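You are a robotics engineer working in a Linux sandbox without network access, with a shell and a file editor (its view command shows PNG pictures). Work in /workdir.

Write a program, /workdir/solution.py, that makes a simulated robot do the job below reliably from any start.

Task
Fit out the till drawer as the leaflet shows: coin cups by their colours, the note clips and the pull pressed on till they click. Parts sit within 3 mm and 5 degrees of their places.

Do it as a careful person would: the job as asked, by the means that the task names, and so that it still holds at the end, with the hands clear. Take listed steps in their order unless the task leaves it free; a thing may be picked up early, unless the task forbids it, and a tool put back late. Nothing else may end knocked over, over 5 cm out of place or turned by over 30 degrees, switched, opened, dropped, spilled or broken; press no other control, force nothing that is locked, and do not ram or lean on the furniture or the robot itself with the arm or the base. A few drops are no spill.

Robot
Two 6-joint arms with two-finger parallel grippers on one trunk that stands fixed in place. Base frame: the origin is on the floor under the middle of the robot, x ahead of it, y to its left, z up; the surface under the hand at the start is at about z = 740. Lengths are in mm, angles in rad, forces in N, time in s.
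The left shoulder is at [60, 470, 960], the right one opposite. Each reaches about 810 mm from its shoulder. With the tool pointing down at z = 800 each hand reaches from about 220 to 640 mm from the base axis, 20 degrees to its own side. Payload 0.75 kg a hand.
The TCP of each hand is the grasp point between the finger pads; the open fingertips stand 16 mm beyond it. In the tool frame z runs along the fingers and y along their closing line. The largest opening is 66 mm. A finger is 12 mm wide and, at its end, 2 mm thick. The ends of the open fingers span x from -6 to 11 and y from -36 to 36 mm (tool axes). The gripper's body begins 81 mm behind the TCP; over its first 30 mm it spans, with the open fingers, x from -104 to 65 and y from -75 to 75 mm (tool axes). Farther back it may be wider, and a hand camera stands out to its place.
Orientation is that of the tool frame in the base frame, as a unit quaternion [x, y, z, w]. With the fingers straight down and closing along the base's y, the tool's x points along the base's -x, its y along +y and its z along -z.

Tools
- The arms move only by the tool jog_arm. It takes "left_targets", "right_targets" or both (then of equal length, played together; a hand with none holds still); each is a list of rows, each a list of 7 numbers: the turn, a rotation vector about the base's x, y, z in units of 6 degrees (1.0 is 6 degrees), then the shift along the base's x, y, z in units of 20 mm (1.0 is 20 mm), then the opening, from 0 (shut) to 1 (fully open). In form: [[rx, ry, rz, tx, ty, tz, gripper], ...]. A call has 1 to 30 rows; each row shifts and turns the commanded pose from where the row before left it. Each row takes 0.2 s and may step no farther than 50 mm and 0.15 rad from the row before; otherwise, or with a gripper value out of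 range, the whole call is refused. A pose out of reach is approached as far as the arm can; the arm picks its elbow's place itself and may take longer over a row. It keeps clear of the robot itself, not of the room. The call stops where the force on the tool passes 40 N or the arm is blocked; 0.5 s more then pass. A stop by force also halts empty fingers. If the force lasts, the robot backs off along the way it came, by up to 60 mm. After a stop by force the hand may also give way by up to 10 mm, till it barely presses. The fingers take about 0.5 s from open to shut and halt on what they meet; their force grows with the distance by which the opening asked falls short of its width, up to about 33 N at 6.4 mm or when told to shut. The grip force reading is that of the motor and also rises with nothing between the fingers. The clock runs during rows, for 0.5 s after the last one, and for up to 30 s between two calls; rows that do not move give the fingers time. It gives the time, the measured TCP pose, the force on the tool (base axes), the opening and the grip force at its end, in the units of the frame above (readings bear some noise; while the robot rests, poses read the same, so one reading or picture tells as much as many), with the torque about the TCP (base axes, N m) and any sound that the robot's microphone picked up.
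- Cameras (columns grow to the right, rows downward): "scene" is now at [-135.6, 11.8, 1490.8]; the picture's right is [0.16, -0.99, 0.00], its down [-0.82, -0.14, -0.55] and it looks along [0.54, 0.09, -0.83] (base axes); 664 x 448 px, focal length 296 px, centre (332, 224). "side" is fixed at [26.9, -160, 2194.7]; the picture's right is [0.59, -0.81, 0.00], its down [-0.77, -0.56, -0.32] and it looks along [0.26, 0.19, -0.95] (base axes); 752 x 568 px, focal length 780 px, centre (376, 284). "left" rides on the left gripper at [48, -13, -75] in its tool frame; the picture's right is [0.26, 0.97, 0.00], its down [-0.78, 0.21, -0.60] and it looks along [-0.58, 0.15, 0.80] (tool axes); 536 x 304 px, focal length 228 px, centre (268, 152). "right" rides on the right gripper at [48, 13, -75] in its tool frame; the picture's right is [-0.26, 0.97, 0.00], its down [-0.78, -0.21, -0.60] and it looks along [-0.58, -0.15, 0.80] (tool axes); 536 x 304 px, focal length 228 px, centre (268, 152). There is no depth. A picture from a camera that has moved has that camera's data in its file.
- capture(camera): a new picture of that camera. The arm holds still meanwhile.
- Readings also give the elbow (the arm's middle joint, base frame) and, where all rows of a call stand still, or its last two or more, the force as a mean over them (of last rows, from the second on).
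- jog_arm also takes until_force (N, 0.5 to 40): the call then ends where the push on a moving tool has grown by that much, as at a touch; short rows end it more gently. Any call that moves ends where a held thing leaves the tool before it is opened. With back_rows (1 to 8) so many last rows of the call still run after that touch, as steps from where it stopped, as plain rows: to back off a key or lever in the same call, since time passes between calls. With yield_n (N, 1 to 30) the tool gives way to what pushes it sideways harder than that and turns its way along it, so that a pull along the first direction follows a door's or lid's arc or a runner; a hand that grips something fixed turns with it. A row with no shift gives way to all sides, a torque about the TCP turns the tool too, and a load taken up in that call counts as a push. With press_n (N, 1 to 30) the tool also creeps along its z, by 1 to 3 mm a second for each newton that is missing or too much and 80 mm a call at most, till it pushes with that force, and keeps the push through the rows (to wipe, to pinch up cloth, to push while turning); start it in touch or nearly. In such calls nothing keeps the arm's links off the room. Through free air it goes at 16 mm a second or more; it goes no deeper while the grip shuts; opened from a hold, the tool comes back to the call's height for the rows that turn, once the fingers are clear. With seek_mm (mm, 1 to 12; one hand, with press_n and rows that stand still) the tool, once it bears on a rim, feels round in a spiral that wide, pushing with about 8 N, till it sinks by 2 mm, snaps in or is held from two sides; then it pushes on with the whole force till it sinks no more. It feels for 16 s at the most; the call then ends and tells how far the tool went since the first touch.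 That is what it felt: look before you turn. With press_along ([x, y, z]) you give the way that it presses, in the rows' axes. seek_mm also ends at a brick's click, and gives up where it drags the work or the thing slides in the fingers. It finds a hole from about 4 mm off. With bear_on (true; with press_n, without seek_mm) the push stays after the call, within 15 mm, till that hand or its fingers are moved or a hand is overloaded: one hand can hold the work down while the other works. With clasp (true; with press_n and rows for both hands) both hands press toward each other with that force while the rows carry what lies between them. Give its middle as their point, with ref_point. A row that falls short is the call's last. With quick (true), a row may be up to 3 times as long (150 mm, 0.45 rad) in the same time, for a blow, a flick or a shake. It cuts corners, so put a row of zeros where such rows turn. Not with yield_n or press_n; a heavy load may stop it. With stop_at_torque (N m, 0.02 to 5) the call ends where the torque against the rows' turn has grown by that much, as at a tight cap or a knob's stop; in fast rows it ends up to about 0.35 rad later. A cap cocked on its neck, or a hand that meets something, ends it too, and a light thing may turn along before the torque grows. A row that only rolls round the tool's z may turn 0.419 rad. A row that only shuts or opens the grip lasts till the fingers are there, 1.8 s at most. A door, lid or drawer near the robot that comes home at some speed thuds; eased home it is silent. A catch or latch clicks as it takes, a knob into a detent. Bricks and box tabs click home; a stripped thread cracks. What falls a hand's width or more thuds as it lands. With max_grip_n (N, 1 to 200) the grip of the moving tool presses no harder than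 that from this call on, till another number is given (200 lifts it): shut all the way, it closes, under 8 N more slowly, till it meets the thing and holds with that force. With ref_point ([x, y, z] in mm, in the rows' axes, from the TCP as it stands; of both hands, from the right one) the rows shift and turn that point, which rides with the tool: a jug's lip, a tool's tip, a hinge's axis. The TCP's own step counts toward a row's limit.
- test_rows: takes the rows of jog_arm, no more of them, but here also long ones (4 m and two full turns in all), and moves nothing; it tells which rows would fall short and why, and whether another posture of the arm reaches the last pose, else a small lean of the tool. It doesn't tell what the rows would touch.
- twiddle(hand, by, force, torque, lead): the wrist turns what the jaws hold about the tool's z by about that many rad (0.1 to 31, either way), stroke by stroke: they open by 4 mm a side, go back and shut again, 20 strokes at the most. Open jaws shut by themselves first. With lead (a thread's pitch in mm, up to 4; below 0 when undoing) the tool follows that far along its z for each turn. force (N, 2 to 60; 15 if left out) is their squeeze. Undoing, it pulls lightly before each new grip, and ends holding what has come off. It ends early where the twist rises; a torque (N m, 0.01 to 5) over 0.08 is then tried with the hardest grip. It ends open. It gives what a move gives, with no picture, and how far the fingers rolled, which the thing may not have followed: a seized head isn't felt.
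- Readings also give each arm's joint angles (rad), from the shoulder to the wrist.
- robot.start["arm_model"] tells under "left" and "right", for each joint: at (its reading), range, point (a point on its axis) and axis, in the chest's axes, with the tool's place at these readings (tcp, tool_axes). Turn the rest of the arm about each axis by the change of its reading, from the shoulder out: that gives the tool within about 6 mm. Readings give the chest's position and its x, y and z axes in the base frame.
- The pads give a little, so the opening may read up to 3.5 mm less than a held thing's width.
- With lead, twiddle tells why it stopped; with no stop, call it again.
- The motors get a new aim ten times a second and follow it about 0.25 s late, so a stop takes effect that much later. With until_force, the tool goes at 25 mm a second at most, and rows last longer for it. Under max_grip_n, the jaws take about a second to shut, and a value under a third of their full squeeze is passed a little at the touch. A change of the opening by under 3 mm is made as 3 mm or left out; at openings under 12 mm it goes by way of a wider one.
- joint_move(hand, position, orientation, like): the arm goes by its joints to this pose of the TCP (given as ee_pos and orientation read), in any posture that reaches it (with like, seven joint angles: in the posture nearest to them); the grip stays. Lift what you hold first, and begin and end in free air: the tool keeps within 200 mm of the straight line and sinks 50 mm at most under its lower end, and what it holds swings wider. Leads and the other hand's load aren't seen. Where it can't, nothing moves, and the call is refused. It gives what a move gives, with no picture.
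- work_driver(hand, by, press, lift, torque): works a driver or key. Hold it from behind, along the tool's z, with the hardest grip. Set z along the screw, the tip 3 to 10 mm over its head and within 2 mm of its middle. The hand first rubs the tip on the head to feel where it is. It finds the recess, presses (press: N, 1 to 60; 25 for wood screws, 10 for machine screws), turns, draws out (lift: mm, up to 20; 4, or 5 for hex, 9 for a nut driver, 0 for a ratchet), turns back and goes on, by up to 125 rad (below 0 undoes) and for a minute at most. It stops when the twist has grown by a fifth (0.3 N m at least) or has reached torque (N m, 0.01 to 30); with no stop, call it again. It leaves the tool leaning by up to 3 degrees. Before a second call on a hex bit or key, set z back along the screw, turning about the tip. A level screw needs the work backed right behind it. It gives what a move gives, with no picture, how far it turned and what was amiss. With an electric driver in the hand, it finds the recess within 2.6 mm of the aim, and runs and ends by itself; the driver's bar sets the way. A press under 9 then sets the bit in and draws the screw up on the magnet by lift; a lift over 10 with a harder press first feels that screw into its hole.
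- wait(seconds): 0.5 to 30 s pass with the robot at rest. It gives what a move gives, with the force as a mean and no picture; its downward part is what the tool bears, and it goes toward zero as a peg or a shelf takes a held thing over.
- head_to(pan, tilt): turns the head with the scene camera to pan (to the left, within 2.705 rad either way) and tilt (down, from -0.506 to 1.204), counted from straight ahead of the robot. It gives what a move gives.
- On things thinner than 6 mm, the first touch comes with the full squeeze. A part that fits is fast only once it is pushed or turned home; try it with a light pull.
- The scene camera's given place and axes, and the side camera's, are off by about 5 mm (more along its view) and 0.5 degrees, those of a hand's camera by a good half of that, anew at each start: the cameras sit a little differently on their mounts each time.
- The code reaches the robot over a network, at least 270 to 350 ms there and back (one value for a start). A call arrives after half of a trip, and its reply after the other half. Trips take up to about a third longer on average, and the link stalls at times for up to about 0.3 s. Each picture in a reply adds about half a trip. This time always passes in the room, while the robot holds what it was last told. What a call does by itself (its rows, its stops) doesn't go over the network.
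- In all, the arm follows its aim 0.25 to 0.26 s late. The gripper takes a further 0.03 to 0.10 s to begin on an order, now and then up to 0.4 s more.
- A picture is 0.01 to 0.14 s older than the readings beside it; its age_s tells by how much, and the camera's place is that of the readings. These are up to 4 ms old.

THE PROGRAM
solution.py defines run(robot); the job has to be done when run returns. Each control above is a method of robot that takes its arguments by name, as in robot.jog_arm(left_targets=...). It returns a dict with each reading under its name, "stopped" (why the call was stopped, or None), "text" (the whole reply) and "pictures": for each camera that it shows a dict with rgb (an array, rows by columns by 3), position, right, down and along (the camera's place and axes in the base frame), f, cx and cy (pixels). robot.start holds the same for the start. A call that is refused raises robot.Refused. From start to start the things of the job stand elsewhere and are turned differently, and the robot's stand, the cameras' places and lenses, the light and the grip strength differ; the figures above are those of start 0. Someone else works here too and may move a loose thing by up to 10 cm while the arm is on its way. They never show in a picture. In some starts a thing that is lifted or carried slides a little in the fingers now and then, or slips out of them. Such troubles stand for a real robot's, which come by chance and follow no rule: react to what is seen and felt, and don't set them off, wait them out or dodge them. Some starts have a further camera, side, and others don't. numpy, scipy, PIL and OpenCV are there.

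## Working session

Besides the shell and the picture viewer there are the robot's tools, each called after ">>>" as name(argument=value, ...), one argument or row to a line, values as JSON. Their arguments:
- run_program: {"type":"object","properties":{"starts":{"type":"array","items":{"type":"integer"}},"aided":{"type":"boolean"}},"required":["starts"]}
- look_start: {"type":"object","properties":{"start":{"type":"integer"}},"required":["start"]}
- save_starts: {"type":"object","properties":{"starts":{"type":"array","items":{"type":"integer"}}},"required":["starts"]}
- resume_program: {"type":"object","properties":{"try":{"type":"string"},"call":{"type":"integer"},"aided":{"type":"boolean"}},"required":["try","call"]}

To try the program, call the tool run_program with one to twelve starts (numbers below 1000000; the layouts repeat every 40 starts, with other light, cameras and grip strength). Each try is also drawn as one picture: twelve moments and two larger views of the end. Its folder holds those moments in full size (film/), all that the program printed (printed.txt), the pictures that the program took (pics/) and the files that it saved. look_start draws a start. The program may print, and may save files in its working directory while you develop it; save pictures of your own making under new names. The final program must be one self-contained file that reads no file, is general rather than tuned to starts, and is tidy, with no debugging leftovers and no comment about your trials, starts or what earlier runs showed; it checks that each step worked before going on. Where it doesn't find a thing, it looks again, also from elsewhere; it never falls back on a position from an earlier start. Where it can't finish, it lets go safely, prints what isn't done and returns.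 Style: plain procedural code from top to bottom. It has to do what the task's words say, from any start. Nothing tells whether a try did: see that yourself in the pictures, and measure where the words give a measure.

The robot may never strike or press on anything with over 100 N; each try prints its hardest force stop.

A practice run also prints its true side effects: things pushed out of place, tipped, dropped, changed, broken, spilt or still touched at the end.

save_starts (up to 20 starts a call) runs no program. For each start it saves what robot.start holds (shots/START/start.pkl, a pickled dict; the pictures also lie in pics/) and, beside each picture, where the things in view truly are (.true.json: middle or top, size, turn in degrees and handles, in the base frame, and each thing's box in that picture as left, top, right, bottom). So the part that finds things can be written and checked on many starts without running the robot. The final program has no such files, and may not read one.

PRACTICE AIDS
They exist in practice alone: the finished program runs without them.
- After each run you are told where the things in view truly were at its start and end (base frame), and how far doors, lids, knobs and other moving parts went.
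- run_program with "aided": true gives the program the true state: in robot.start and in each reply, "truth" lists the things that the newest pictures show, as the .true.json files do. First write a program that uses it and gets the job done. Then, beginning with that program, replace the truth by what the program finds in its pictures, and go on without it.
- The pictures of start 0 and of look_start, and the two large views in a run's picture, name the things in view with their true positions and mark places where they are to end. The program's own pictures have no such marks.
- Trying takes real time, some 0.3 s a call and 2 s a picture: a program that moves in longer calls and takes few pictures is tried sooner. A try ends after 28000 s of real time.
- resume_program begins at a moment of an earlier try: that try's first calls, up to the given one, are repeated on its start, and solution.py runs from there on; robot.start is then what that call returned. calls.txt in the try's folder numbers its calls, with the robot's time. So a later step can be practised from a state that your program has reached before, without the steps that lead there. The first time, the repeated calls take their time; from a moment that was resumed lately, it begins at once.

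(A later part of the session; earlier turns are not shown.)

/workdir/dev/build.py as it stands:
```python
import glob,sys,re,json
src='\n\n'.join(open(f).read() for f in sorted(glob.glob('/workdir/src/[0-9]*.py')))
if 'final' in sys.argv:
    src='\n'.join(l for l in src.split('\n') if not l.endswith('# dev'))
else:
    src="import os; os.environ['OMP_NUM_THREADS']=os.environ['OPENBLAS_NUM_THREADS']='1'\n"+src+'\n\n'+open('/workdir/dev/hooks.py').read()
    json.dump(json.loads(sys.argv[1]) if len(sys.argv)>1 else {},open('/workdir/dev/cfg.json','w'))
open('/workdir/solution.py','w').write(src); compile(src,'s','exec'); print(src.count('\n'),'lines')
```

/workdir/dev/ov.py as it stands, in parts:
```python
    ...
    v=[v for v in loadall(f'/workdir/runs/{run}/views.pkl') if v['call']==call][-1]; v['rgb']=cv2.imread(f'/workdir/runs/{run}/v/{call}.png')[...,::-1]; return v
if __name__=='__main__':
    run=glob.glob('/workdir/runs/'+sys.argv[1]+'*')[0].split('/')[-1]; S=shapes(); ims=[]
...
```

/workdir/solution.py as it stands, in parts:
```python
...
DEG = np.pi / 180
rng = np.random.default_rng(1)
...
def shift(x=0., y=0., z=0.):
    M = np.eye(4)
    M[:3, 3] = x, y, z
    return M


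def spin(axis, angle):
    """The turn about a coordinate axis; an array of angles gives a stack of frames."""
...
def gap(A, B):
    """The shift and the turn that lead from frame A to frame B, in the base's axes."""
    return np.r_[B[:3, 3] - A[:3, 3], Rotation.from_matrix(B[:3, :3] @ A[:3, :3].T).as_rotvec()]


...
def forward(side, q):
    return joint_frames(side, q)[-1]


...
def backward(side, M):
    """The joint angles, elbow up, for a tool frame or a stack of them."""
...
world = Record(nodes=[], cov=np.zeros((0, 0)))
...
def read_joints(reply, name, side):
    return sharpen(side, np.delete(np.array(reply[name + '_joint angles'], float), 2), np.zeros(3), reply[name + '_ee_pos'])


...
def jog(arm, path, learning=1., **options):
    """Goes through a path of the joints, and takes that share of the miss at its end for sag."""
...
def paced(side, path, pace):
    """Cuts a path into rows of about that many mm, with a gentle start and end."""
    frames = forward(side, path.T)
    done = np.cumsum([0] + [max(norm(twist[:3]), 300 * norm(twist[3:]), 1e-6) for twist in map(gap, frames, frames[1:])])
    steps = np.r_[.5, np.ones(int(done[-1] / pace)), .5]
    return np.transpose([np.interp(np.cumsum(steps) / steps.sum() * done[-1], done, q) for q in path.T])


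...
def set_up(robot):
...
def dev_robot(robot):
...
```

```bash
cd /workdir/dev; python3 ov.py 016_start41 2 0.75 105 109 108 111; python3 t22.py 016_start40 127 170 2>&1 | cut -c1-200 | head -20; cat t22.py
```

```text
128 want  -3.5   0.7   0.5   2.0  10.7 -14.5 | got  -4.2   2.1  -4.3   1.9  16.6 -16.0 | lag   3.8 -15.5   8.8   4.9  -9.5 -12.3 | F   0.9  -0.4   1.6
134 want  -0.7 -27.1 -13.9   4.4  31.3  -4.9 | got   2.1 -13.2   7.7   3.0  16.8 -14.0 | lag   0.8 -50.1 -26.2   1.2  11.8   3.3 | F   0.4   0.3  -3.8
135 want   2.3  13.3 -41.1 -20.5  29.2  34.1 | got   0.4   6.5 -45.6 -13.8  34.3  26.0 | lag   2.7 -22.2 -21.7  -5.4   6.7  11.4 | F  -4.4  -6.6   0.1
138 want 196.5  48.9 -168.6 -163.9 201.8 440.0 | got 191.5  55.0 -174.5 -162.4 200.9 420.0 | lag   2.4 -10.2   0.0  -2.4  -1.3  12.5 | F   0.5  -0.4   1.1
140 want   2.1   2.5  43.7   1.8 -39.6  -5.9 | got   5.1  -3.9  51.3  -7.0 -48.7   7.0 | lag  -0.3 -15.8 -17.3   8.4  10.8  -8.5 | F   1.4   1.0   1.7
143 want  -4.1   5.8  -6.7  13.7   7.3 -15.2 | got  -4.0  10.8 -17.2  13.7  12.7  -9.0 | lag  -0.4 -20.7  -6.9   8.4   5.4 -14.8 | F   0.1   0.7   2.0
146 want  -0.3  -5.1  11.2   0.5  -5.1  -7.6 | got  -1.3  -1.3   9.8   4.3  -6.2 -12.0 | lag   0.7 -23.0  -8.6   4.6   8.1  -8.5 | F  -2.2  -1.5   1.4
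151 want  -2.1 -24.0 -23.4   7.3  40.2  -7.8 | got  -1.5 -14.2   3.9   3.1  28.8 -17.0 | lag  -1.3 -52.7 -48.4   5.0  24.2   6.4 | F   1.3  -0.6  -3.5
152 want   6.6  13.6 -40.5 -22.1  18.3  37.4 | got   5.3   6.4 -38.9 -16.8  15.5  35.0 | lag   1.1 -24.5 -50.0  -0.3  27.0   8.8 | F  -4.8  -7.2   0.6
155 want 319.9 108.0 -292.9 -93.5 350.3 -234.0 | got 325.6  99.5 -274.5 -90.2 343.8 -221.0 | lag   5.4  -1.7 -30.3  -2.7   5.2   6.5 | F  -1.8   6.3  -2.9
157 want  -1.2  -3.0  49.4   7.0 -39.1 -20.4 | got   1.2  -1.2  42.8   6.7 -36.7 -11.0 | lag  -1.3 -26.3 -31.3   5.0  19.6  -7.6 | F  -0.3  -1.5   0.9
160 want  -2.2  -1.5   7.2   0.9  -2.5 -10.0 | got  -3.0  -0.9   4.1  -4.2  -7.4  -7.0 | lag  -0.5 -26.9 -28.2  10.1  24.5 -10.5 | F   0.3   1.2   1.9
163 want   0.5  -1.0   4.2   5.8   3.2  -2.9 | got   0.5  -3.4  11.0   5.4  -1.0  -3.0 | lag  -0.8 -24.3 -35.9   9.0  27.2  -9.5 | F   0.7   0.8   1.7
165 want  -0.1   2.2  -7.0  -0.0   3.8  -0.5 | got   1.7   5.6 -17.5  -1.3  12.4   1.0 | lag  -2.5 -28.4 -23.4  10.2  17.4 -11.0 | F   0.3   0.8   1.6
167 want  -1.7  -3.3  10.8   1.8  -7.8  -1.2 | got  -1.9  -3.3  13.5   1.1  -7.7  -3.0 | lag  -1.8 -27.4 -29.2  10.6  19.8  -8.8 | F  -0.2   0.0   1.9
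169 want   0.1  -0.0  -2.6   0.5  -0.6   1.7 | got  -2.9  -1.3  -2.5   5.9   2.3  -7.0 | lag   1.1 -26.2 -28.5   4.9  17.0  -0.6 | F  -0.8  -1.4   1.0
from ov import *
J=loadall(glob.glob(f'../runs/{sys.argv[1]}*/jogs.pkl')[0]); last={}
np.set_printoptions(precision=1,suppress=True,linewidth=200,floatmode='fixed',sign=' ')
f=lambda v:' '.join('%5.1f'%x for x in v)
for j in J:
    p=last.get(j['side']); last[j['side']]=j
    if p and int(sys.argv[2])<=j['call']<=int(sys.argv[3]):
        print(j['call'],'want',f((j['want']-p['q'])*1e3),'| got',f((j['q']-p['q'])*1e3),'| lag',f((j['aim']-j['q'])*1e3),'| F',f(j['F'][:3]))Traceback (most recent call last):
  File "/workdir/dev/ov.py", line 19, in <module>
    raw=a.endswith('r'); a=a.rstrip('r').split(':'); v=loadview(run,int(a[0])); pic=picture(v)
                                                       ~~~~~~~~^^^^^^^^^^^^^^^
  File "/workdir/dev/ov.py", line 15, in loadview
    v=[v for v in loadall(f'/workdir/runs/{run}/views.pkl') if v['call']==call][-1]; v['rgb']=cv2.imread(f'/workdir/runs/{run}/v/{call}.png')[...,::-1]; return v
      ~~~~~~~~~~~~~~~~~~~~~~~~~~~~~~~~~~~~~~~~~~~~~~~~~~~~~~~~~~~~~~~~~~~~~~~~~^^^^
IndexError: list index out of range
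```

View /workdir/v/m.png

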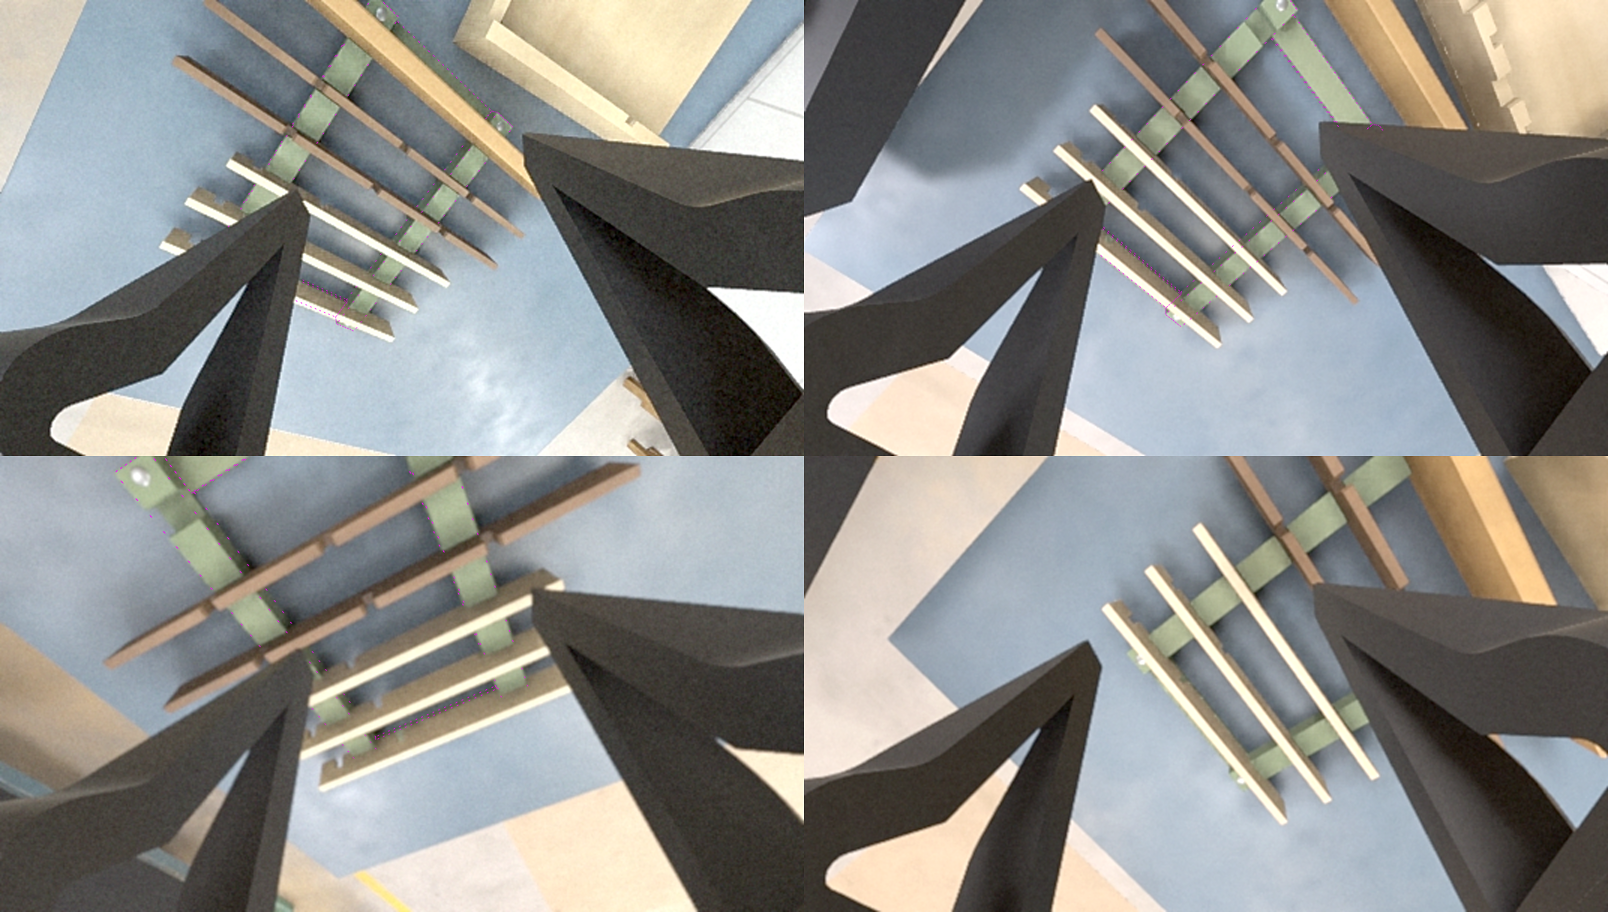

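```bash
cd /workdir; sed -i "s|^if __name__=='__main__':|if __name__=='__main__':\n    os.system('rm -f /workdir/v/m.png')|" dev/ov.py
cat > dev/exp.py <<'EOF'
"""exp.py FILE: builds solution.py = src + hooks + FILE (which redefines run)"""
import sys,os
os.system("python3 /workdir/dev/build.py '%s'"%(sys.argv[2] if len(sys.argv)>2 else '{}'))
open('/workdir/solution.py','a').write('\n'+open(sys.argv[1]).read())
EOF
cat > dev/e1.py <<'EOF'
def run(robot):
    robot = dev_robot(robot); set_up(robot); arm = world.arms[1]
    M0 = shift(400, -30, 880) @ spin(X, 15 * DEG) @ spin(Z, 80 * DEG) @ spin(Y, np.pi)
    jog(arm, paced(arm.side, np.linspace(arm.q, backward(arm.side, M0), 10), 40))
    cur = [forward(arm.side, arm.aim)]; A0 = cur[0]
    def go(frames):
        rows = []
        for M in frames:
            t = gap(cur[0], M); cur[0] = M; rows.append([*t[3:] / (6 * DEG), *t[:3] / 20, 1])
        r = robot.jog_arm(right_targets=rows)
        R = shift(*r['right_ee_pos']); R[:3, :3] = Rotation.from_quat(r['right_orientation']).as_matrix()
        return forward(-1, read_joints(r, 'right', -1))
    def jb(M, scale):
        q = backward(-1, M); b = backward(-1, shift(z=14) @ M) - q
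        return q, scale * np.copysign(np.maximum(np.abs(b), [.022, .043, .03, .021, .021, .027]), b)
    def joint(shares, scale=1):
        def f(M):
            q, b = jb(M, scale); return [forward(-1, q + s * b) for s in shares]
        return f
    def cart(hs): return lambda M: [shift(z=h) @ M for h in hs]
    S = dict(j1=joint([1, 1, 0]), j2=joint([1, 1, .5, 0]), j4=joint([1, 1, .75, .5, .25, 0]), j4w=joint([1, 1, .75, .5, .25, 0, 0, 0, 0, 0]),
             soft=joint([.6, 1, 1, .7, .4, .15, 0]), j10=joint([1, 1, *np.linspace(.9, 0, 10)]), big=joint([.5, 1, 1, .8, .6, .4, .2, 0], 2),
             c4=cart([20, 20, 15, 10, 5, 0]), c10=cart([20, 20, *np.linspace(18, 0, 10)]))
    log = {}
    for name, f in S.items():
        E = []
        for k in range(12):
            t = rng.normal(size=6) * [1, 1, 1, .003, .003, .003] * (k >= 5)
            M = shift(*t[:3]) @ A0; M[:3, :3] = Rotation.from_rotvec(t[3:]).as_matrix() @ M[:3, :3]
            G = go(f(M)); E.append(np.r_[gap(M, G) * [1, 1, 1, 1e3, 1e3, 1e3], 1e3 * (backward(-1, G) - backward(-1, M))])
        E = log[name] = np.array(E)
        print(name, 'same', E[1:5].std(0)[:6].round(1), 'varied', E[4:].std(0)[:6].round(1), 'joints', E[4:].std(0)[6:].round(1))
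    pickle.dump(log, open('log.pkl', 'wb'))
EOF
python3 dev/exp.py dev/e1.py
```

```text
1927 lines
```

>>> run_program(
  starts=[41],
  aided=true,
)

```text
start 41: the program ran to its end; ended at 264 s after 113 calls; force stops 0; side effects: none; picture: runs/017_start41/film.png
truly, at the start (base frame, mm): till drawer box middle [406.0, 37.0, 767.0], turned -88.0 degrees; long divider middle [387.0, -195.0, 757.0], turned 1.0 degrees; long divider middle [387.0, -233.0, 757.0], turned 1.0 degrees; short divider middle [388.0, -271.0, 757.0], turned 1.0 degrees; short divider middle [388.0, -309.0, 757.0], turned 1.0 degrees; short divider middle [388.0, -347.0, 757.0], turned 1.0 degrees; oak front middle [386.0, -152.0, 767.0], turned -179.0 degrees; coin cup middle [356.0, 401.0, 760.0], turned -90.0 degrees; coin cup middle [313.0, 547.0, 760.0], turned -91.0 degrees; coin cup middle [317.0, 236.0, 760.0], turned -119.0 degrees; coin cup middle [250.0, 338.0, 760.0], turned -85.0 degrees; coin cup middle [451.0, 401.0, 760.0], turned 163.0 degrees; coin cup middle [287.0, 444.0, 760.0], turned -100.0 degrees; coin cup middle [238.0, 277.0, 760.0], turned 67.0 degrees; coin cup middle [327.0, 315.0, 760.0], turned -153.0 degrees; brass pull middle [248.0, 71.0, 748.0], turned -97.0 degrees
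truly, at the end (base frame, mm): till drawer box middle [406.0, 37.0, 767.0], turned -88.0 degrees; long divider middle [387.0, -195.0, 757.0], turned 1.0 degrees; long divider middle [387.0, -233.0, 757.0], turned 1.0 degrees; short divider middle [388.0, -271.0, 757.0], turned 1.0 degrees; short divider middle [388.0, -309.0, 757.0], turned 1.0 degrees; short divider middle [388.0, -347.0, 757.0], turned 1.0 degrees; oak front middle [386.0, -152.0, 767.0], turned -179.0 degrees; coin cup middle [356.0, 401.0, 760.0], turned -90.0 degrees; coin cup middle [313.0, 547.0, 760.0], turned -91.0 degrees; coin cup middle [317.0, 236.0, 760.0], turned -119.0 degrees; coin cup middle [250.0, 338.0, 760.0], turned -85.0 degrees; coin cup middle [451.0, 401.0, 760.0], turned 163.0 degrees; coin cup middle [287.0, 444.0, 760.0], turned -100.0 degrees; coin cup middle [238.0, 277.0, 760.0], turned 67.0 degrees; coin cup middle [327.0, 315.0, 760.0], turned -153.0 degrees; brass pull middle [248.0, 71.0, 748.0], turned -97.0 degrees
j1 same [0.6 0.6 0.8 0.8 1.6 0.4] varied [0.7 0.5 1.1 1.4 1.5 1.7] joints [1.9 3.  3.8 2.3 2.7 3.6]
j2 same [1.  1.1 1.4 2.5 2.6 0.9] varied [0.7 0.5 0.9 1.3 1.7 2.5] joints [1.3 1.9 2.6 1.6 3.1 3.1]
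j4 same [0.3 0.2 1.1 0.7 1.5 1.8] varied [0.5 0.7 0.7 1.5 1.4 1.5] joints [1.2 1.5 3.5 0.9 3.3 1.7]
j4w same [1.1 0.7 0.8 0.9 3.  2.5] varied [0.3 0.5 0.5 1.4 2.2 2.5] joints [1.3 1.4 2.5 2.8 1.9 3.2]
soft same [0.2 0.5 0.5 1.8 2.  2.2] varied [0.4 0.5 0.4 1.5 0.9 1.9] joints [1.2 1.7 3.3 1.1 2.7 1.9]
j10 same [0.2 0.6 0.4 1.2 1.6 2.1] varied [0.2 0.3 0.6 0.8 2.  2.8] joints [0.8 0.9 1.9 1.2 2.1 2.3]
big same [0.6 0.3 0.1 1.  0.8 0.2] varied [0.6 0.5 0.7 2.2 2.  1.3] joints [1.4 1.3 3.2 3.1 2.5 2.6]
c4 same [0.2 0.2 0.7 1.1 1.3 0.8] varied [1.6 0.9 1.6 3.4 2.8 4.3] joints [3.1 3.3 3.1 2.2 3.3 3. ]
c10 same [0.3 0.3 0.5 1.  0.8 0.3] varied [0.8 0.4 1.3 2.7 1.2 2. ] joints [1.6 2.6 3.5 1.8 3.6 2. ]
```

```bash
cd /workdir/dev; grep "^10[4-9] \|^11[0-3] " ../runs/016_start41/trace.txt | grep fit | cut -c1-90; python3 ov.py 016_start41 2 0.75 104 105 108 109
```

```text
104 184     fit r box  n90 s0.76 w0.70 u0 d0.1 
104 184     fit r long divider  n33 s0.83 w0.83 u0 d0.2 
105 184     fit l box  n272 s0.72 w0.68 u0 d0.1 
105 184     fit l long divider  n70 s0.75 w0.71 u0 d0.1 
108 208     fit r long divider  n33 s0.82 w0.69 u3 d1.8 
109 208     fit l box  n285 s0.72 w0.68 u0 d0.6 
109 208     fit l long divider  n57 s0.72 w0.69 u8 d2.0 
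112 213     fit r box  n140 s0.13 w0.10 u1 d0.3 BAD
112 213     fit r box again n141 s0.14 w0.10 u0 d0.2 BAD
112 213     fit r box again n116 s0.18 w0.10 u1 d6.1 BAD
112 213     fit r long divider  n42 s0.22 w0.19 u1 d0.5 BAD
112 213     fit r long divider again n41 s0.20 w0.17 u1 d1.1 BAD
112 213     fit r long divider again n53 s0.52 w0.48 u2 d10.3 
113 213     fit s box  n134 s0.19 w0.12 u1 d0.6 BAD
113 213     fit s box again n134 s0.21 w0.14 u2 d1.5 BAD
113 213     fit s box again n140 s0.31 w0.22 u3 d10.2 BAD
```

View /workdir/v/m.png

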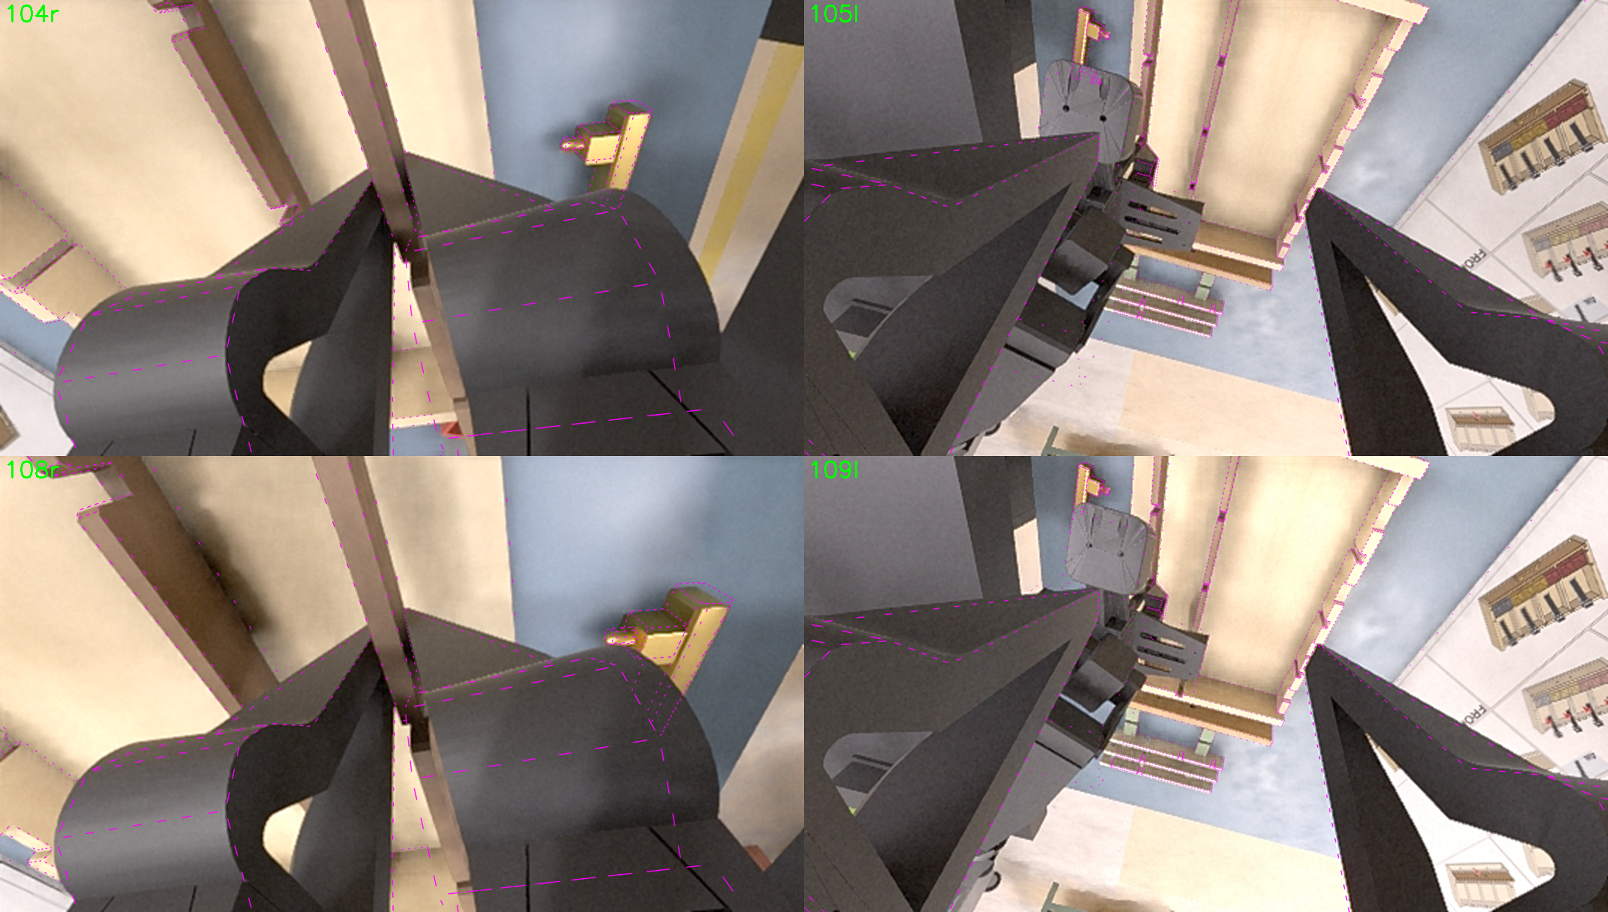

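```bash
cd /workdir; ls; wc -l src/*.py; ls dev; ls -d */ | head -50
```

```text
dev
ortho.py
pics
runs
shots
solution.py
src
start0
survey.py
v
   20 src/01_head.py
   87 src/02_geom.py
  104 src/03_solid.py
   89 src/04_shapes.py
  123 src/05_state.py
  162 src/06_edges.py
  152 src/07_find.py
   90 src/08_reach.py
  162 src/09_move.py
  218 src/10_look.py
   78 src/11_kinds.py
  102 src/12_plan.py
  130 src/13_handle.py
  147 src/14_box.py
   80 src/15_seat.py
   85 src/16_job.py
 1829 total
__pycache__
boxfit.pkl
build.py
cfg.json
e1.py
ex.py
exp.py
fake.py
finger.pkl
found9.pkl
hooks.py
kin.py
lib.py
models.py
mont.py
ov.py
pm.py
shapefit.py
shapes1.pkl
t1.py
t10.py
t11.py
t12.py
t13.py
t14.py
t15.py
t16.py
t17.py
t2.py
t20.py
t21.py
t22.py
t23.py
t24.py
t25.py
t3.py
t30.py
t31.py
t4.py
t5.py
t6.py
t7.py
t8.py
t9.py
vc.py
views58.pkl
views9.pkl
dev/
pics/
runs/
shots/
src/
start0/
v/
```

```bash
cd /workdir; cat src/01_head.py src/02_geom.py src/03_solid.py src/04_shapes.py src/05_state.py
```

```text
"""Fits out the till drawer: long dividers, short dividers, front, coin cups, note clips, pull.

Every thing is a set of convex pieces. Its edges are fitted to the pictures, and one Kalman filter
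keeps the places of all things together with the errors of the joints and of the cameras' mounts.
Each part is taken, passed from hand to hand where one hand cannot do it all, seated, and checked.
Lengths are in mm and angles in rad; a frame is a 4 x 4 matrix; a twist is (shift, rotation vector).
"""
from types import SimpleNamespace as Record

import cv2
import numpy as np
from scipy.spatial import ConvexHull
from scipy.spatial.distance import cdist
from scipy.spatial.transform import Rotation

cv2.setNumThreads(1)
X, Y, Z = 0, 1, 2
DEG = np.pi / 180
rng = np.random.default_rng(1)
inv, norm = np.linalg.inv, np.linalg.norm
# ---------------------------------------------------------------- frames and arm kinematics

LINKS = [((0, 0, 0), Z), ((0, 0, 0), Y), ((59.55, 0, 300), Y), ((0, 0, 300), Z), ((0, 0, 0), Y), ((0, 0, 0), Z)]
WRIST_TO_TCP = 199.7
HOVER = 70.
JOINT_LOW = np.array([-3.0, -1.75, 0.45, -2.6, 0.25, -2.98])
JOINT_HIGH = np.array([3.0, 1.2, 3.0, 2.6, 2.12, 2.98])


def shift(x=0., y=0., z=0.):
    M = np.eye(4)
    M[:3, 3] = x, y, z
    return M


def spin(axis, angle):
    """The turn about a coordinate axis; an array of angles gives a stack of frames."""
    M = np.zeros(np.shape(angle) + (4, 4)) + np.eye(4)
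    i, j = (axis + 1) % 3, (axis + 2) % 3
    M[..., i, i] = M[..., j, j] = np.cos(angle)
    M[..., j, i] = np.sin(angle)
    M[..., i, j] = -np.sin(angle)
    return M


def frame_of(twist):
    M = shift(*twist[:3])
    M[:3, :3] = Rotation.from_rotvec(twist[3:]).as_matrix()
    return M


def twist_of(M):
    return np.r_[M[:3, 3], Rotation.from_matrix(M[:3, :3]).as_rotvec()]


def gap(A, B):
    """The shift and the turn that lead from frame A to frame B, in the base's axes."""
    return np.r_[B[:3, 3] - A[:3, 3], Rotation.from_matrix(B[:3, :3] @ A[:3, :3].T).as_rotvec()]


def adjoint(M):
    R = M[:3, :3]
    return np.block([[R, np.cross(M[:3, 3], R.T).T], [np.zeros((3, 3)), R]])


def apply(M, points):
    return points @ np.swapaxes(M[..., :3, :3], -1, -2) + (M[..., None, :3, 3] if M.ndim > 2 else M[:3, 3])


def unit(v):
    return v / (norm(v, axis=-1, keepdims=True) + 1e-12)


def shoulder(side):
    return np.array([60., 470. * side, 960.])


def joint_frames(side, q):
    """The frames after each of the six joints, and the tool's."""
    frames = [shift(*shoulder(side))]
    for (offset, axis), angle in zip(LINKS, q):
        frames.append(frames[-1] @ shift(*offset) @ spin(axis, -side * angle if axis == Z else angle))
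    return frames[1:] + [frames[-1] @ shift(z=WRIST_TO_TCP)]


def forward(side, q):
    return joint_frames(side, q)[-1]


def joint_twists(side, q, about=(0, 0, 0)):
    """The 6 x 6 matrix that takes small joint motions to the tool's twist about a point."""
    frames = joint_frames(side, q)
    axes = np.array([M[:3, axis] * (-side if axis == Z else 1) for M, (_, axis) in zip(frames, LINKS)])
    return np.vstack([np.cross([M[:3, 3] - about for M in frames[:6]], axes).T, axes.T])


def backward(side, M):
    """The joint angles, elbow up, for a tool frame or a stack of them."""
    wrist = M[..., :3, 3] - WRIST_TO_TCP * M[..., :3, 2] - shoulder(side)
    upper, fore, crank = np.hypot(59.55, 300), 300, np.arctan2(59.55, 300)
    bend = np.arccos(np.clip(((wrist ** 2).sum(-1) - upper ** 2 - fore ** 2) / (2 * upper * fore), -1, 1))
    heading = np.arctan2(wrist[..., Y], wrist[..., X])
    lift = (np.arctan2(norm(wrist[..., :2], axis=-1), wrist[..., Z]) - crank
            - np.arctan2(fore * np.sin(bend), upper + fore * np.cos(bend)))
    W = spin(Y, -lift - bend - crank) @ spin(Z, -heading) @ M
    return np.stack([-side * heading, lift, bend + crank, -side * np.arctan2(W[..., 1, 2], W[..., 0, 2]),
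                     np.arccos(np.clip(W[..., 2, 2], -1, 1)), -side * np.arctan2(W[..., 2, 1], -W[..., 2, 0])], -1)
# ---------------------------------------------------------------- solids made of convex pieces

COLOURS = dict(table=(110, 135, 165), birch=(235, 205, 150), walnut=(120, 80, 55), oak=(215, 160, 95),
               green=(140, 170, 115), red=(200, 70, 55), yellow=(215, 175, 50), grey=(150, 152, 160),
               black=(60, 58, 62), brass=(190, 150, 50), white=(240, 240, 240), hole=(80, 55, 30))
MOST_CORNERS, MOST_FACES = 16, 12


def prism(outline, axis, low, high):
    return np.vstack([np.insert(np.array(outline, float), axis, v, 1) for v in (low, high)])


def block(x0, x1, y0, y1, z0, z1):
    return prism([(x0, y0), (x1, y0), (x1, y1), (x0, y1)], Z, z0, z1)


def octagon(a, b, radius):
    return [(a + radius * np.cos(t), b + radius * np.sin(t)) for t in np.arange(22.5, 360, 45) * DEG]


def spans(low, high, gaps):
    """What is left of a stretch when gaps, each (middle, width), are cut out."""
    ends = [low] + [c + s * w / 2 for c, w in sorted(gaps) for s in (-1, 1)] + [high]
    return list(zip(ends[::2], ends[1::2]))


def faces(corners):
    planes = ConvexHull(corners).equations
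    same = np.abs(planes[:, None] - planes).max(2) < 1e-5
    return planes[same.argmax(1) == np.arange(len(planes))]


def distance(planes, points):
    """How far each point is at least from the pieces; below 0 inside."""
    flat = planes.reshape(-1, 4)
    return (points @ flat[:, :3].T + flat[:, 3]).reshape(len(points), *planes.shape[:2]).max(2).min(1)


def enter(planes, start, ray):
    """How far along each ray, and by which face, it enters the piece paired with it."""
    slope = np.einsum('nfk,nk->nf', planes[..., :3], ray)
    slope[slope == 0] = 1e-12
    reach = -(np.einsum('nfk,nk->nf', planes[..., :3], start) + planes[..., 3]) / slope
    near = np.where(slope < 0, reach, -1e12)
    far, depth = np.where(slope > 0, reach, 1e12).min(1), near.max(1)
    return np.where((depth < far) & (depth > 0), depth, np.inf), near.argmax(1)


def edge_samples(pieces, step):
    """Rows of (piece, corner, other corner, share of the way) along all edges of the pieces."""
    rows = []
    for k, corners in enumerate(pieces):
        planes = faces(corners)
        on = (np.abs(corners @ planes[:, :3].T + planes[:, 3]) < 1e-5) * 1
        for i, j in np.argwhere(np.triu(on @ on.T >= 2, 1)):
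            length = norm(corners[i] - corners[j])
            count = int(np.ceil(length / step / (1 + length / 100))) if length > 1 else 0
            rows += [(k, i, j, (n + .5) / count) for n in range(count)]
    return rows


def openness(planes, corners, plane):
    """The share of the light that reaches a face past the pieces close to it."""
    corners = corners[np.abs(corners @ plane[:3] + plane[3]) < 1e-5]
    spots = rng.dirichlet(np.full(len(corners), .6), 60) @ corners + .05 * plane[:3]
    spots = spots[distance(planes, spots) > 0]
    if len(spots) == 0:
        return 1.
    spots, rays, n = np.resize(spots, (60, 3)), unit(unit(rng.normal(size=(60, 3))) + plane[:3]), len(planes)
    depth = enter(np.tile(planes, (60, 1, 1)), np.repeat(spots, n, 0), np.repeat(rays, n, 0))[0]
    return np.mean(depth.reshape(60, n).min(1) > 15)


def skin(pieces, step):
    """Points all over the pieces' surface, about a step apart."""
    points = list(pieces) + [[pieces[k][i] + t * (pieces[k][j] - pieces[k][i]) for k, i, j, t in edge_samples(pieces, step / 3)]]
    for corners in pieces:
        for a, b, c in corners[ConvexHull(corners).simplices]:
            points.append(rng.dirichlet(np.ones(3), int(2 * norm(np.cross(b - a, c - a)) / step ** 2)) @ [a, b, c])
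    points = np.vstack(points)
    return points[np.unique((points / step).round(), axis=0, return_index=True)[1]]


def solid(pieces, colour, step=2.5, holes=()):
    """A shape: its pieces, points on its real edges, and the shade of its faces. Holes are drawn as dark patches."""
    colours = [colour] * len(pieces) + ['hole'] * len(holes)
    pieces = [*pieces, *holes]
    corners = np.array([np.resize(c, (MOST_CORNERS, 3)) for c in pieces])
    planes = np.array([np.resize(faces(c), (MOST_FACES, 4)) for c in pieces])
    rows = edge_samples(pieces, step)
    a, b = (np.array([pieces[row[0]][row[n]] for row in rows]) for n in (1, 2))
    points, tangents = a + (b - a) * np.array([row[3:] for row in rows]), unit(b - a)
    u = unit(np.cross(tangents, [.3, .5, .81]))
    ring = np.array([np.cos(t) * u + np.sin(t) * np.cross(tangents, u) for t in np.arange(.7, 360, 10) * DEG])
    inside = np.array([distance(planes, points + .05 * way) < 0 for way in ring])
    real = (np.abs(inside.sum(0) - 18) > 1) & (inside.sum(0) < 35)
    light = [np.resize([openness(planes, c, face) for face in faces(c)], MOST_FACES) for c in pieces]
    middles = np.array([pieces[row[0]].mean(0) for row in rows])
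    inner = points + rng.uniform(.15, .8, (len(rows), 1)) * (middles - points)
    low, high = corners.min((0, 1)), corners.max((0, 1))
    return Record(corners=corners, planes=planes, points=points[real], tangents=tangents[real], colour=colour,
                  outward=-unit((ring * inside[..., None]).sum(0))[real], inner=inner[real], low=low, high=high,
                  middle=(low + high) / 2, radius=norm(high - low) / 2, skin=skin(pieces, 2.4 * step),
                  tint=(.35 + .65 * np.array(light))[..., None] * np.array([COLOURS[c] for c in colours])[:, None])
# ---------------------------------------------------------------- the shapes of the things and of the robot

TABLE, FLOOR = 740., 8.
FRONT_SLOT, LONG_SLOTS, SHORT_SLOTS, NOTCHES = -105., (-81., -25.), (-72., 0., 72.), (-108., -36., 36., 108.)
RIM = np.array([(-152., -116, 0), (152, -116, 0), (152, 116, 0), (-152, 116, 0)])


def post(a, b, low, high, ease_a, ease_b):
    """The outline of what stands between two slots, with a bevel on each side that is eased."""
    return [(a, low), (b, low), *([(b, high - 1.8), (b - 1.3, high)] if ease_b else [(b, high)]),
            *([(a + 1.3, high), (a, high - 1.8)] if ease_a else [(a, high)])]


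def box_shape():
    """Origin under the middle, x along the long dividers, y toward the back wall."""
    pieces = [block(-152, 152, -116, 116, 0, 7.7)]
    for s in (-1, 1):
        pieces.append(block(s * 146.4, s * 152, -116, 116, 7.7, 54))
        for n, (a, b) in enumerate(spans(-116, 116, [(FRONT_SLOT, 12.5)] + [(y, 6.4) for y in LONG_SLOTS])):
            pieces.append(prism(post(a, b, 7.7, 54, n > 0, n < 3), X, s * 141, s * 146.4))
    notches, slots = [(x, 21.2) for x in NOTCHES], [(x, 6.4) for x in SHORT_SLOTS]
    pieces.append(block(-141, 141, 111.5, 116, 7.7, 36))
    pieces += [block(a, b, 111.5, 116, 36, 42) for a, b in spans(-141, 141, notches)]
    pieces += [block(a, b, 106, 111.5, 7.7, 36) for a, b in spans(-141, 141, slots)]
    pieces += [prism(post(a, b, 36, 42, n in (2, 4, 6), n in (1, 3, 5)), Y, 106, 111.5)
               for n, (a, b) in enumerate(spans(-141, 141, notches + slots))]
    return solid(pieces, 'birch', 3)


def divider_shape(length, notches, side, colour):
    """Origin in the middle; the notches are in the upper (side 1) or the lower half (-1)."""
    teeth = [prism(post(a, b, 0, 13, n > 0, n < len(notches)), Y, -3, 3) * [1, 1, side]
             for n, (a, b) in enumerate(spans(-length / 2, length / 2, [(x, 6.6) for x in notches]))]
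    return solid([block(-length / 2, length / 2, -3, 3, -13 * side, 0)] + teeth, colour)


def front_shape():
    """Origin in the middle; the holes face -y."""
    return solid([block(-145, 145, -6, 6, -23, 23)], 'oak', holes=[prism(octagon(x, 0, 3.4), Y, -6.1, -5) for x in (-24, 24)])


def cup_shape(colour):
    """Origin in the middle."""
    return solid([block(-16, 16, -24.5, 24.5, -20, -17)] + [block(13 * s, 16 * s, -24.5, 24.5, -17, 20) for s in (-1, 1)]
                 + [block(-13, 13, 21.5 * s, 24.5 * s, -17, 20) for s in (-1, 1)], colour)


def clip_shape():
    """Origin between the jaws' roots; the tongue points to -y."""
    bends = [(-8.2, 3.3), (-77, -25.4), (-89.3, -21.8)]
    tongue = [prism([(y, z + t) for y, z in bends[k:k + 2] for t in (-1.45, 1.45)], X, -8.1, 8.1) for k in (0, 1)]
    return solid([block(-10, 10, -8.2, 8.2, 0, 16.5)] + [block(-10, 10, 5.4 * s, 8.2 * s, -10.5, 0) for s in (-1, 1)] + tongue, 'black')


def pull_shape():
    """The pegs point to +y; the posts end at y = 7."""
    bar = [(-10 + y * a, z * b) for y, z in [(5, 6), (3, 7.8)] for a in (-1, 1) for b in (-1, 1)]
    return solid([prism(bar, X, -38, 38)] + [block(x - 6, x + 6, -5, 7, -6, 6) for x in (-24, 24)]
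                 + [prism(octagon(x, 0, 2.8), Y, 7, 15) for x in (-24, 24)], 'brass')


def rail_shape():
    return solid([block(-107, 107, -4.6, 4.6, 0, 27.3), block(-107, 107, 4.6, 34, 0, 4.3)], 'green')


def rack_shape():
    return solid([block(52 * s, 72 * s, -118, 118, 0, 14) for s in (-1, 1)]
                 + [block(-52, 52, 98 * s, 118 * s, 0, 3.7) for s in (-1, 1)], 'green')


def leaflet_shape():
    return solid([prism([(0, 0), (2, 0), (180, 245), (178, 245)], X, -213, 213)], 'white', 5)


def taper(*sections):
    return np.array([(x, y, z) for z, x0, x1, y0, y1 in sections for x in (x0, x1) for y in (y0, y1)], float)


def finger_shape(side):
    """In the tool frame, with the hand shut."""
    root = prism([(-22.4, -39.7), (18.8, -39.7), (26.5, -47), (29, -52), (27, -58), (19, -63), (-19, -63), (-25, -55)], Y, 5.6, 23)
    pieces = [taper((16, -2.3, 7.6, 0, 1), (-39.7, -22.4, 18.8, 5.6, 25.2)), root, block(-19, 19, 7, 25, -81, -63)]
    return solid([piece * [1, side, 1] for piece in pieces], 'black', 2.2)


def hand_shape(side):
    return solid([block(-24, 24, -75, 75, -112, -81), block(-30, 30, -32, 32, -215, -112),
                  block(24, 65, -15 * side - 12, -15 * side + 12, -95, -73),
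                  prism([(-24, -100), (-66, -100), (-92, -88), (-106, -118), (-70, -140), (-24, -140)], Y, -23, 23)], 'black', 7)
# ---------------------------------------------------------------- what is known, and how well

world = Record(nodes=[], cov=np.zeros((0, 0)))


def spread_of(mm, degrees):
    return np.diag(np.r_[np.broadcast_to(mm, 3), np.broadcast_to(degrees, 3) * DEG] ** 2)


def add_node(name, parent, M, spread, shape=None, **more):
    """Something with six unknowns in the filter. Its frame M is counted from its parent's and is None till found."""
    n = len(world.cov)
    node = Record(name=name, parent=parent, M=M, shape=shape, slot=slice(n, n + 6), side=0, **more)
    world.nodes.append(node)
    world.cov = np.pad(world.cov, (0, 6))
    doubt(node, spread)
    return node


def doubt(node, spread):
    world.cov[node.slot] = world.cov[:, node.slot] = 0
    world.cov[node.slot, node.slot] = spread


def pose(node):
    return np.eye(4) if node is None else pose(node.parent) @ node.M


def known(node):
    return node is None or node.M is not None and known(node.parent)


def loosen(thing, spread, about=None):
    """Adds doubt about the thing's place, counted in the given frame, else in the base's axes at the thing."""
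    M = pose(thing)
    turn = adjoint(inv(M) @ (shift(*M[:3, 3]) if about is None else about))
    world.cov[thing.slot, thing.slot] += turn @ spread @ turn.T


def put(thing, parent, M, spread, about=None):
    """Takes the thing to be at frame M and to go with the parent from now on."""
    thing.parent, thing.M = parent, inv(pose(parent)) @ M
    doubt(thing, 0)
    loosen(thing, spread, about)


def sway(node):
    """How the node's frame moves, as a twist in the base frame, with each of the filter's unknowns."""
    J = np.zeros((6, len(world.cov)))
    while node is not None:
        if node.side:
            J[:, node.slot] = J[:, node.play.slot] = joint_twists(node.side, backward(node.side, node.M))
        else:
            J[:, node.slot] = adjoint(pose(node))
        node = node.parent
    return J


def relation(thing, viewer):
    """How the thing's frame, seen from the viewer, moves with the unknowns; and the spread that this gives."""
    J = adjoint(inv(pose(thing))) @ (sway(thing) - sway(viewer))
    return J, J @ world.cov @ J.T + spread_of(.02, .01)


def learn(thing, viewer, fit):
    """Takes a fit of the thing in the viewer's picture into the filter."""
    J, spread = relation(thing, viewer)
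    gain = world.cov @ J.T @ inv(np.eye(6) + fit.info @ (spread + spread_of(.08, .04)))
    change = gain @ fit.pull
    world.cov = world.cov - gain @ fit.info @ J @ world.cov
    world.cov = (world.cov + world.cov.T) / 2
    for node in world.nodes:
        if node.side:
            node.offset = node.offset + change[node.slot]
            node.slack = node.slack + change[node.play.slot]
            node.M = forward(node.side, node.q + node.offset + node.slack)
        elif node.M is not None:
            node.M = node.M @ frame_of(change[node.slot])


def camera_frame(shot):
    M = shift(*shot['position'])
    M[:3, :3] = Rotation.from_matrix(np.array([shot['right'], shot['down'], shot['along']]).T).as_matrix()
    return M


def sharpen(side, q, point, place):
    """The joint angles next to q that bring a point of the tool to the place read for it."""
    near = apply(forward(side, q), point)
    return q + np.linalg.pinv(joint_twists(side, q, near)[:3]) @ (place - near)


def read_joints(reply, name, side):
    return sharpen(side, np.delete(np.array(reply[name + '_joint angles'], float), 2), np.zeros(3), reply[name + '_ee_pos'])


def add_arm(name, side, start):
    q = read_joints(start, name, side)
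    arm = add_node(name, None, forward(side, q), spread_of(np.array([1, .7, .7]) * DEG, (2.2, 2.2, 2.8)), hand_shape(side),
                   q=q, offset=np.zeros(6), slack=np.zeros(6), width=66., opening=66., held=None, parked=False, sweep=())
    arm.side, arm.play = side, add_node(name + ' play', None, None, spread_of(0, 0))
    arm.camera = add_node(name, arm, inv(arm.M) @ camera_frame(start['pictures'][name]), spread_of((2.5, 2.5, 5), .4))
    arm.camera.pic, arm.lens = picture(start['pictures'][name]), arm.camera.M[:3, 3].copy()
    arm.fingers = [add_node(name + ' finger', arm, shift(y=33 * s), spread_of(.15, .15), finger_shape(s)) for s in (-1, 1)]
    skins = [finger.shape.skin for finger in arm.fingers] + [arm.shape.skin]
    arm.skin = np.vstack(skins)
    arm.spreads = np.repeat([[0, -1, 0], [0, 1, 0], [0, 0, 0]], [len(points) for points in skins], 0)
    arm.margins = np.clip(-arm.skin[:, Z] - 15, 0, 60) / 10
    return arm


def take_readings(reply):
    """Brings the arms' frames up to date. A joint that has moved has a new share of its play."""
    for arm in world.arms:
        q, arm.width = read_joints(reply, arm.name, arm.side), reply[arm.name + '_width']
        travel = np.abs(q - arm.q)
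        if travel.max() > .004:
            arm.slack = np.zeros(6)
            doubt(arm.play, spread_of(.03 * DEG, .09))
            world.cov[arm.slot, arm.slot] += min(travel.max(), 1) * spread_of(.01 * DEG, .03)
        arm.q, arm.M = q, forward(arm.side, q + arm.offset + arm.slack)
        for finger, s in zip(arm.fingers, (-1, 1)):
            finger.M[Y, 3] = s * arm.width / 2
```

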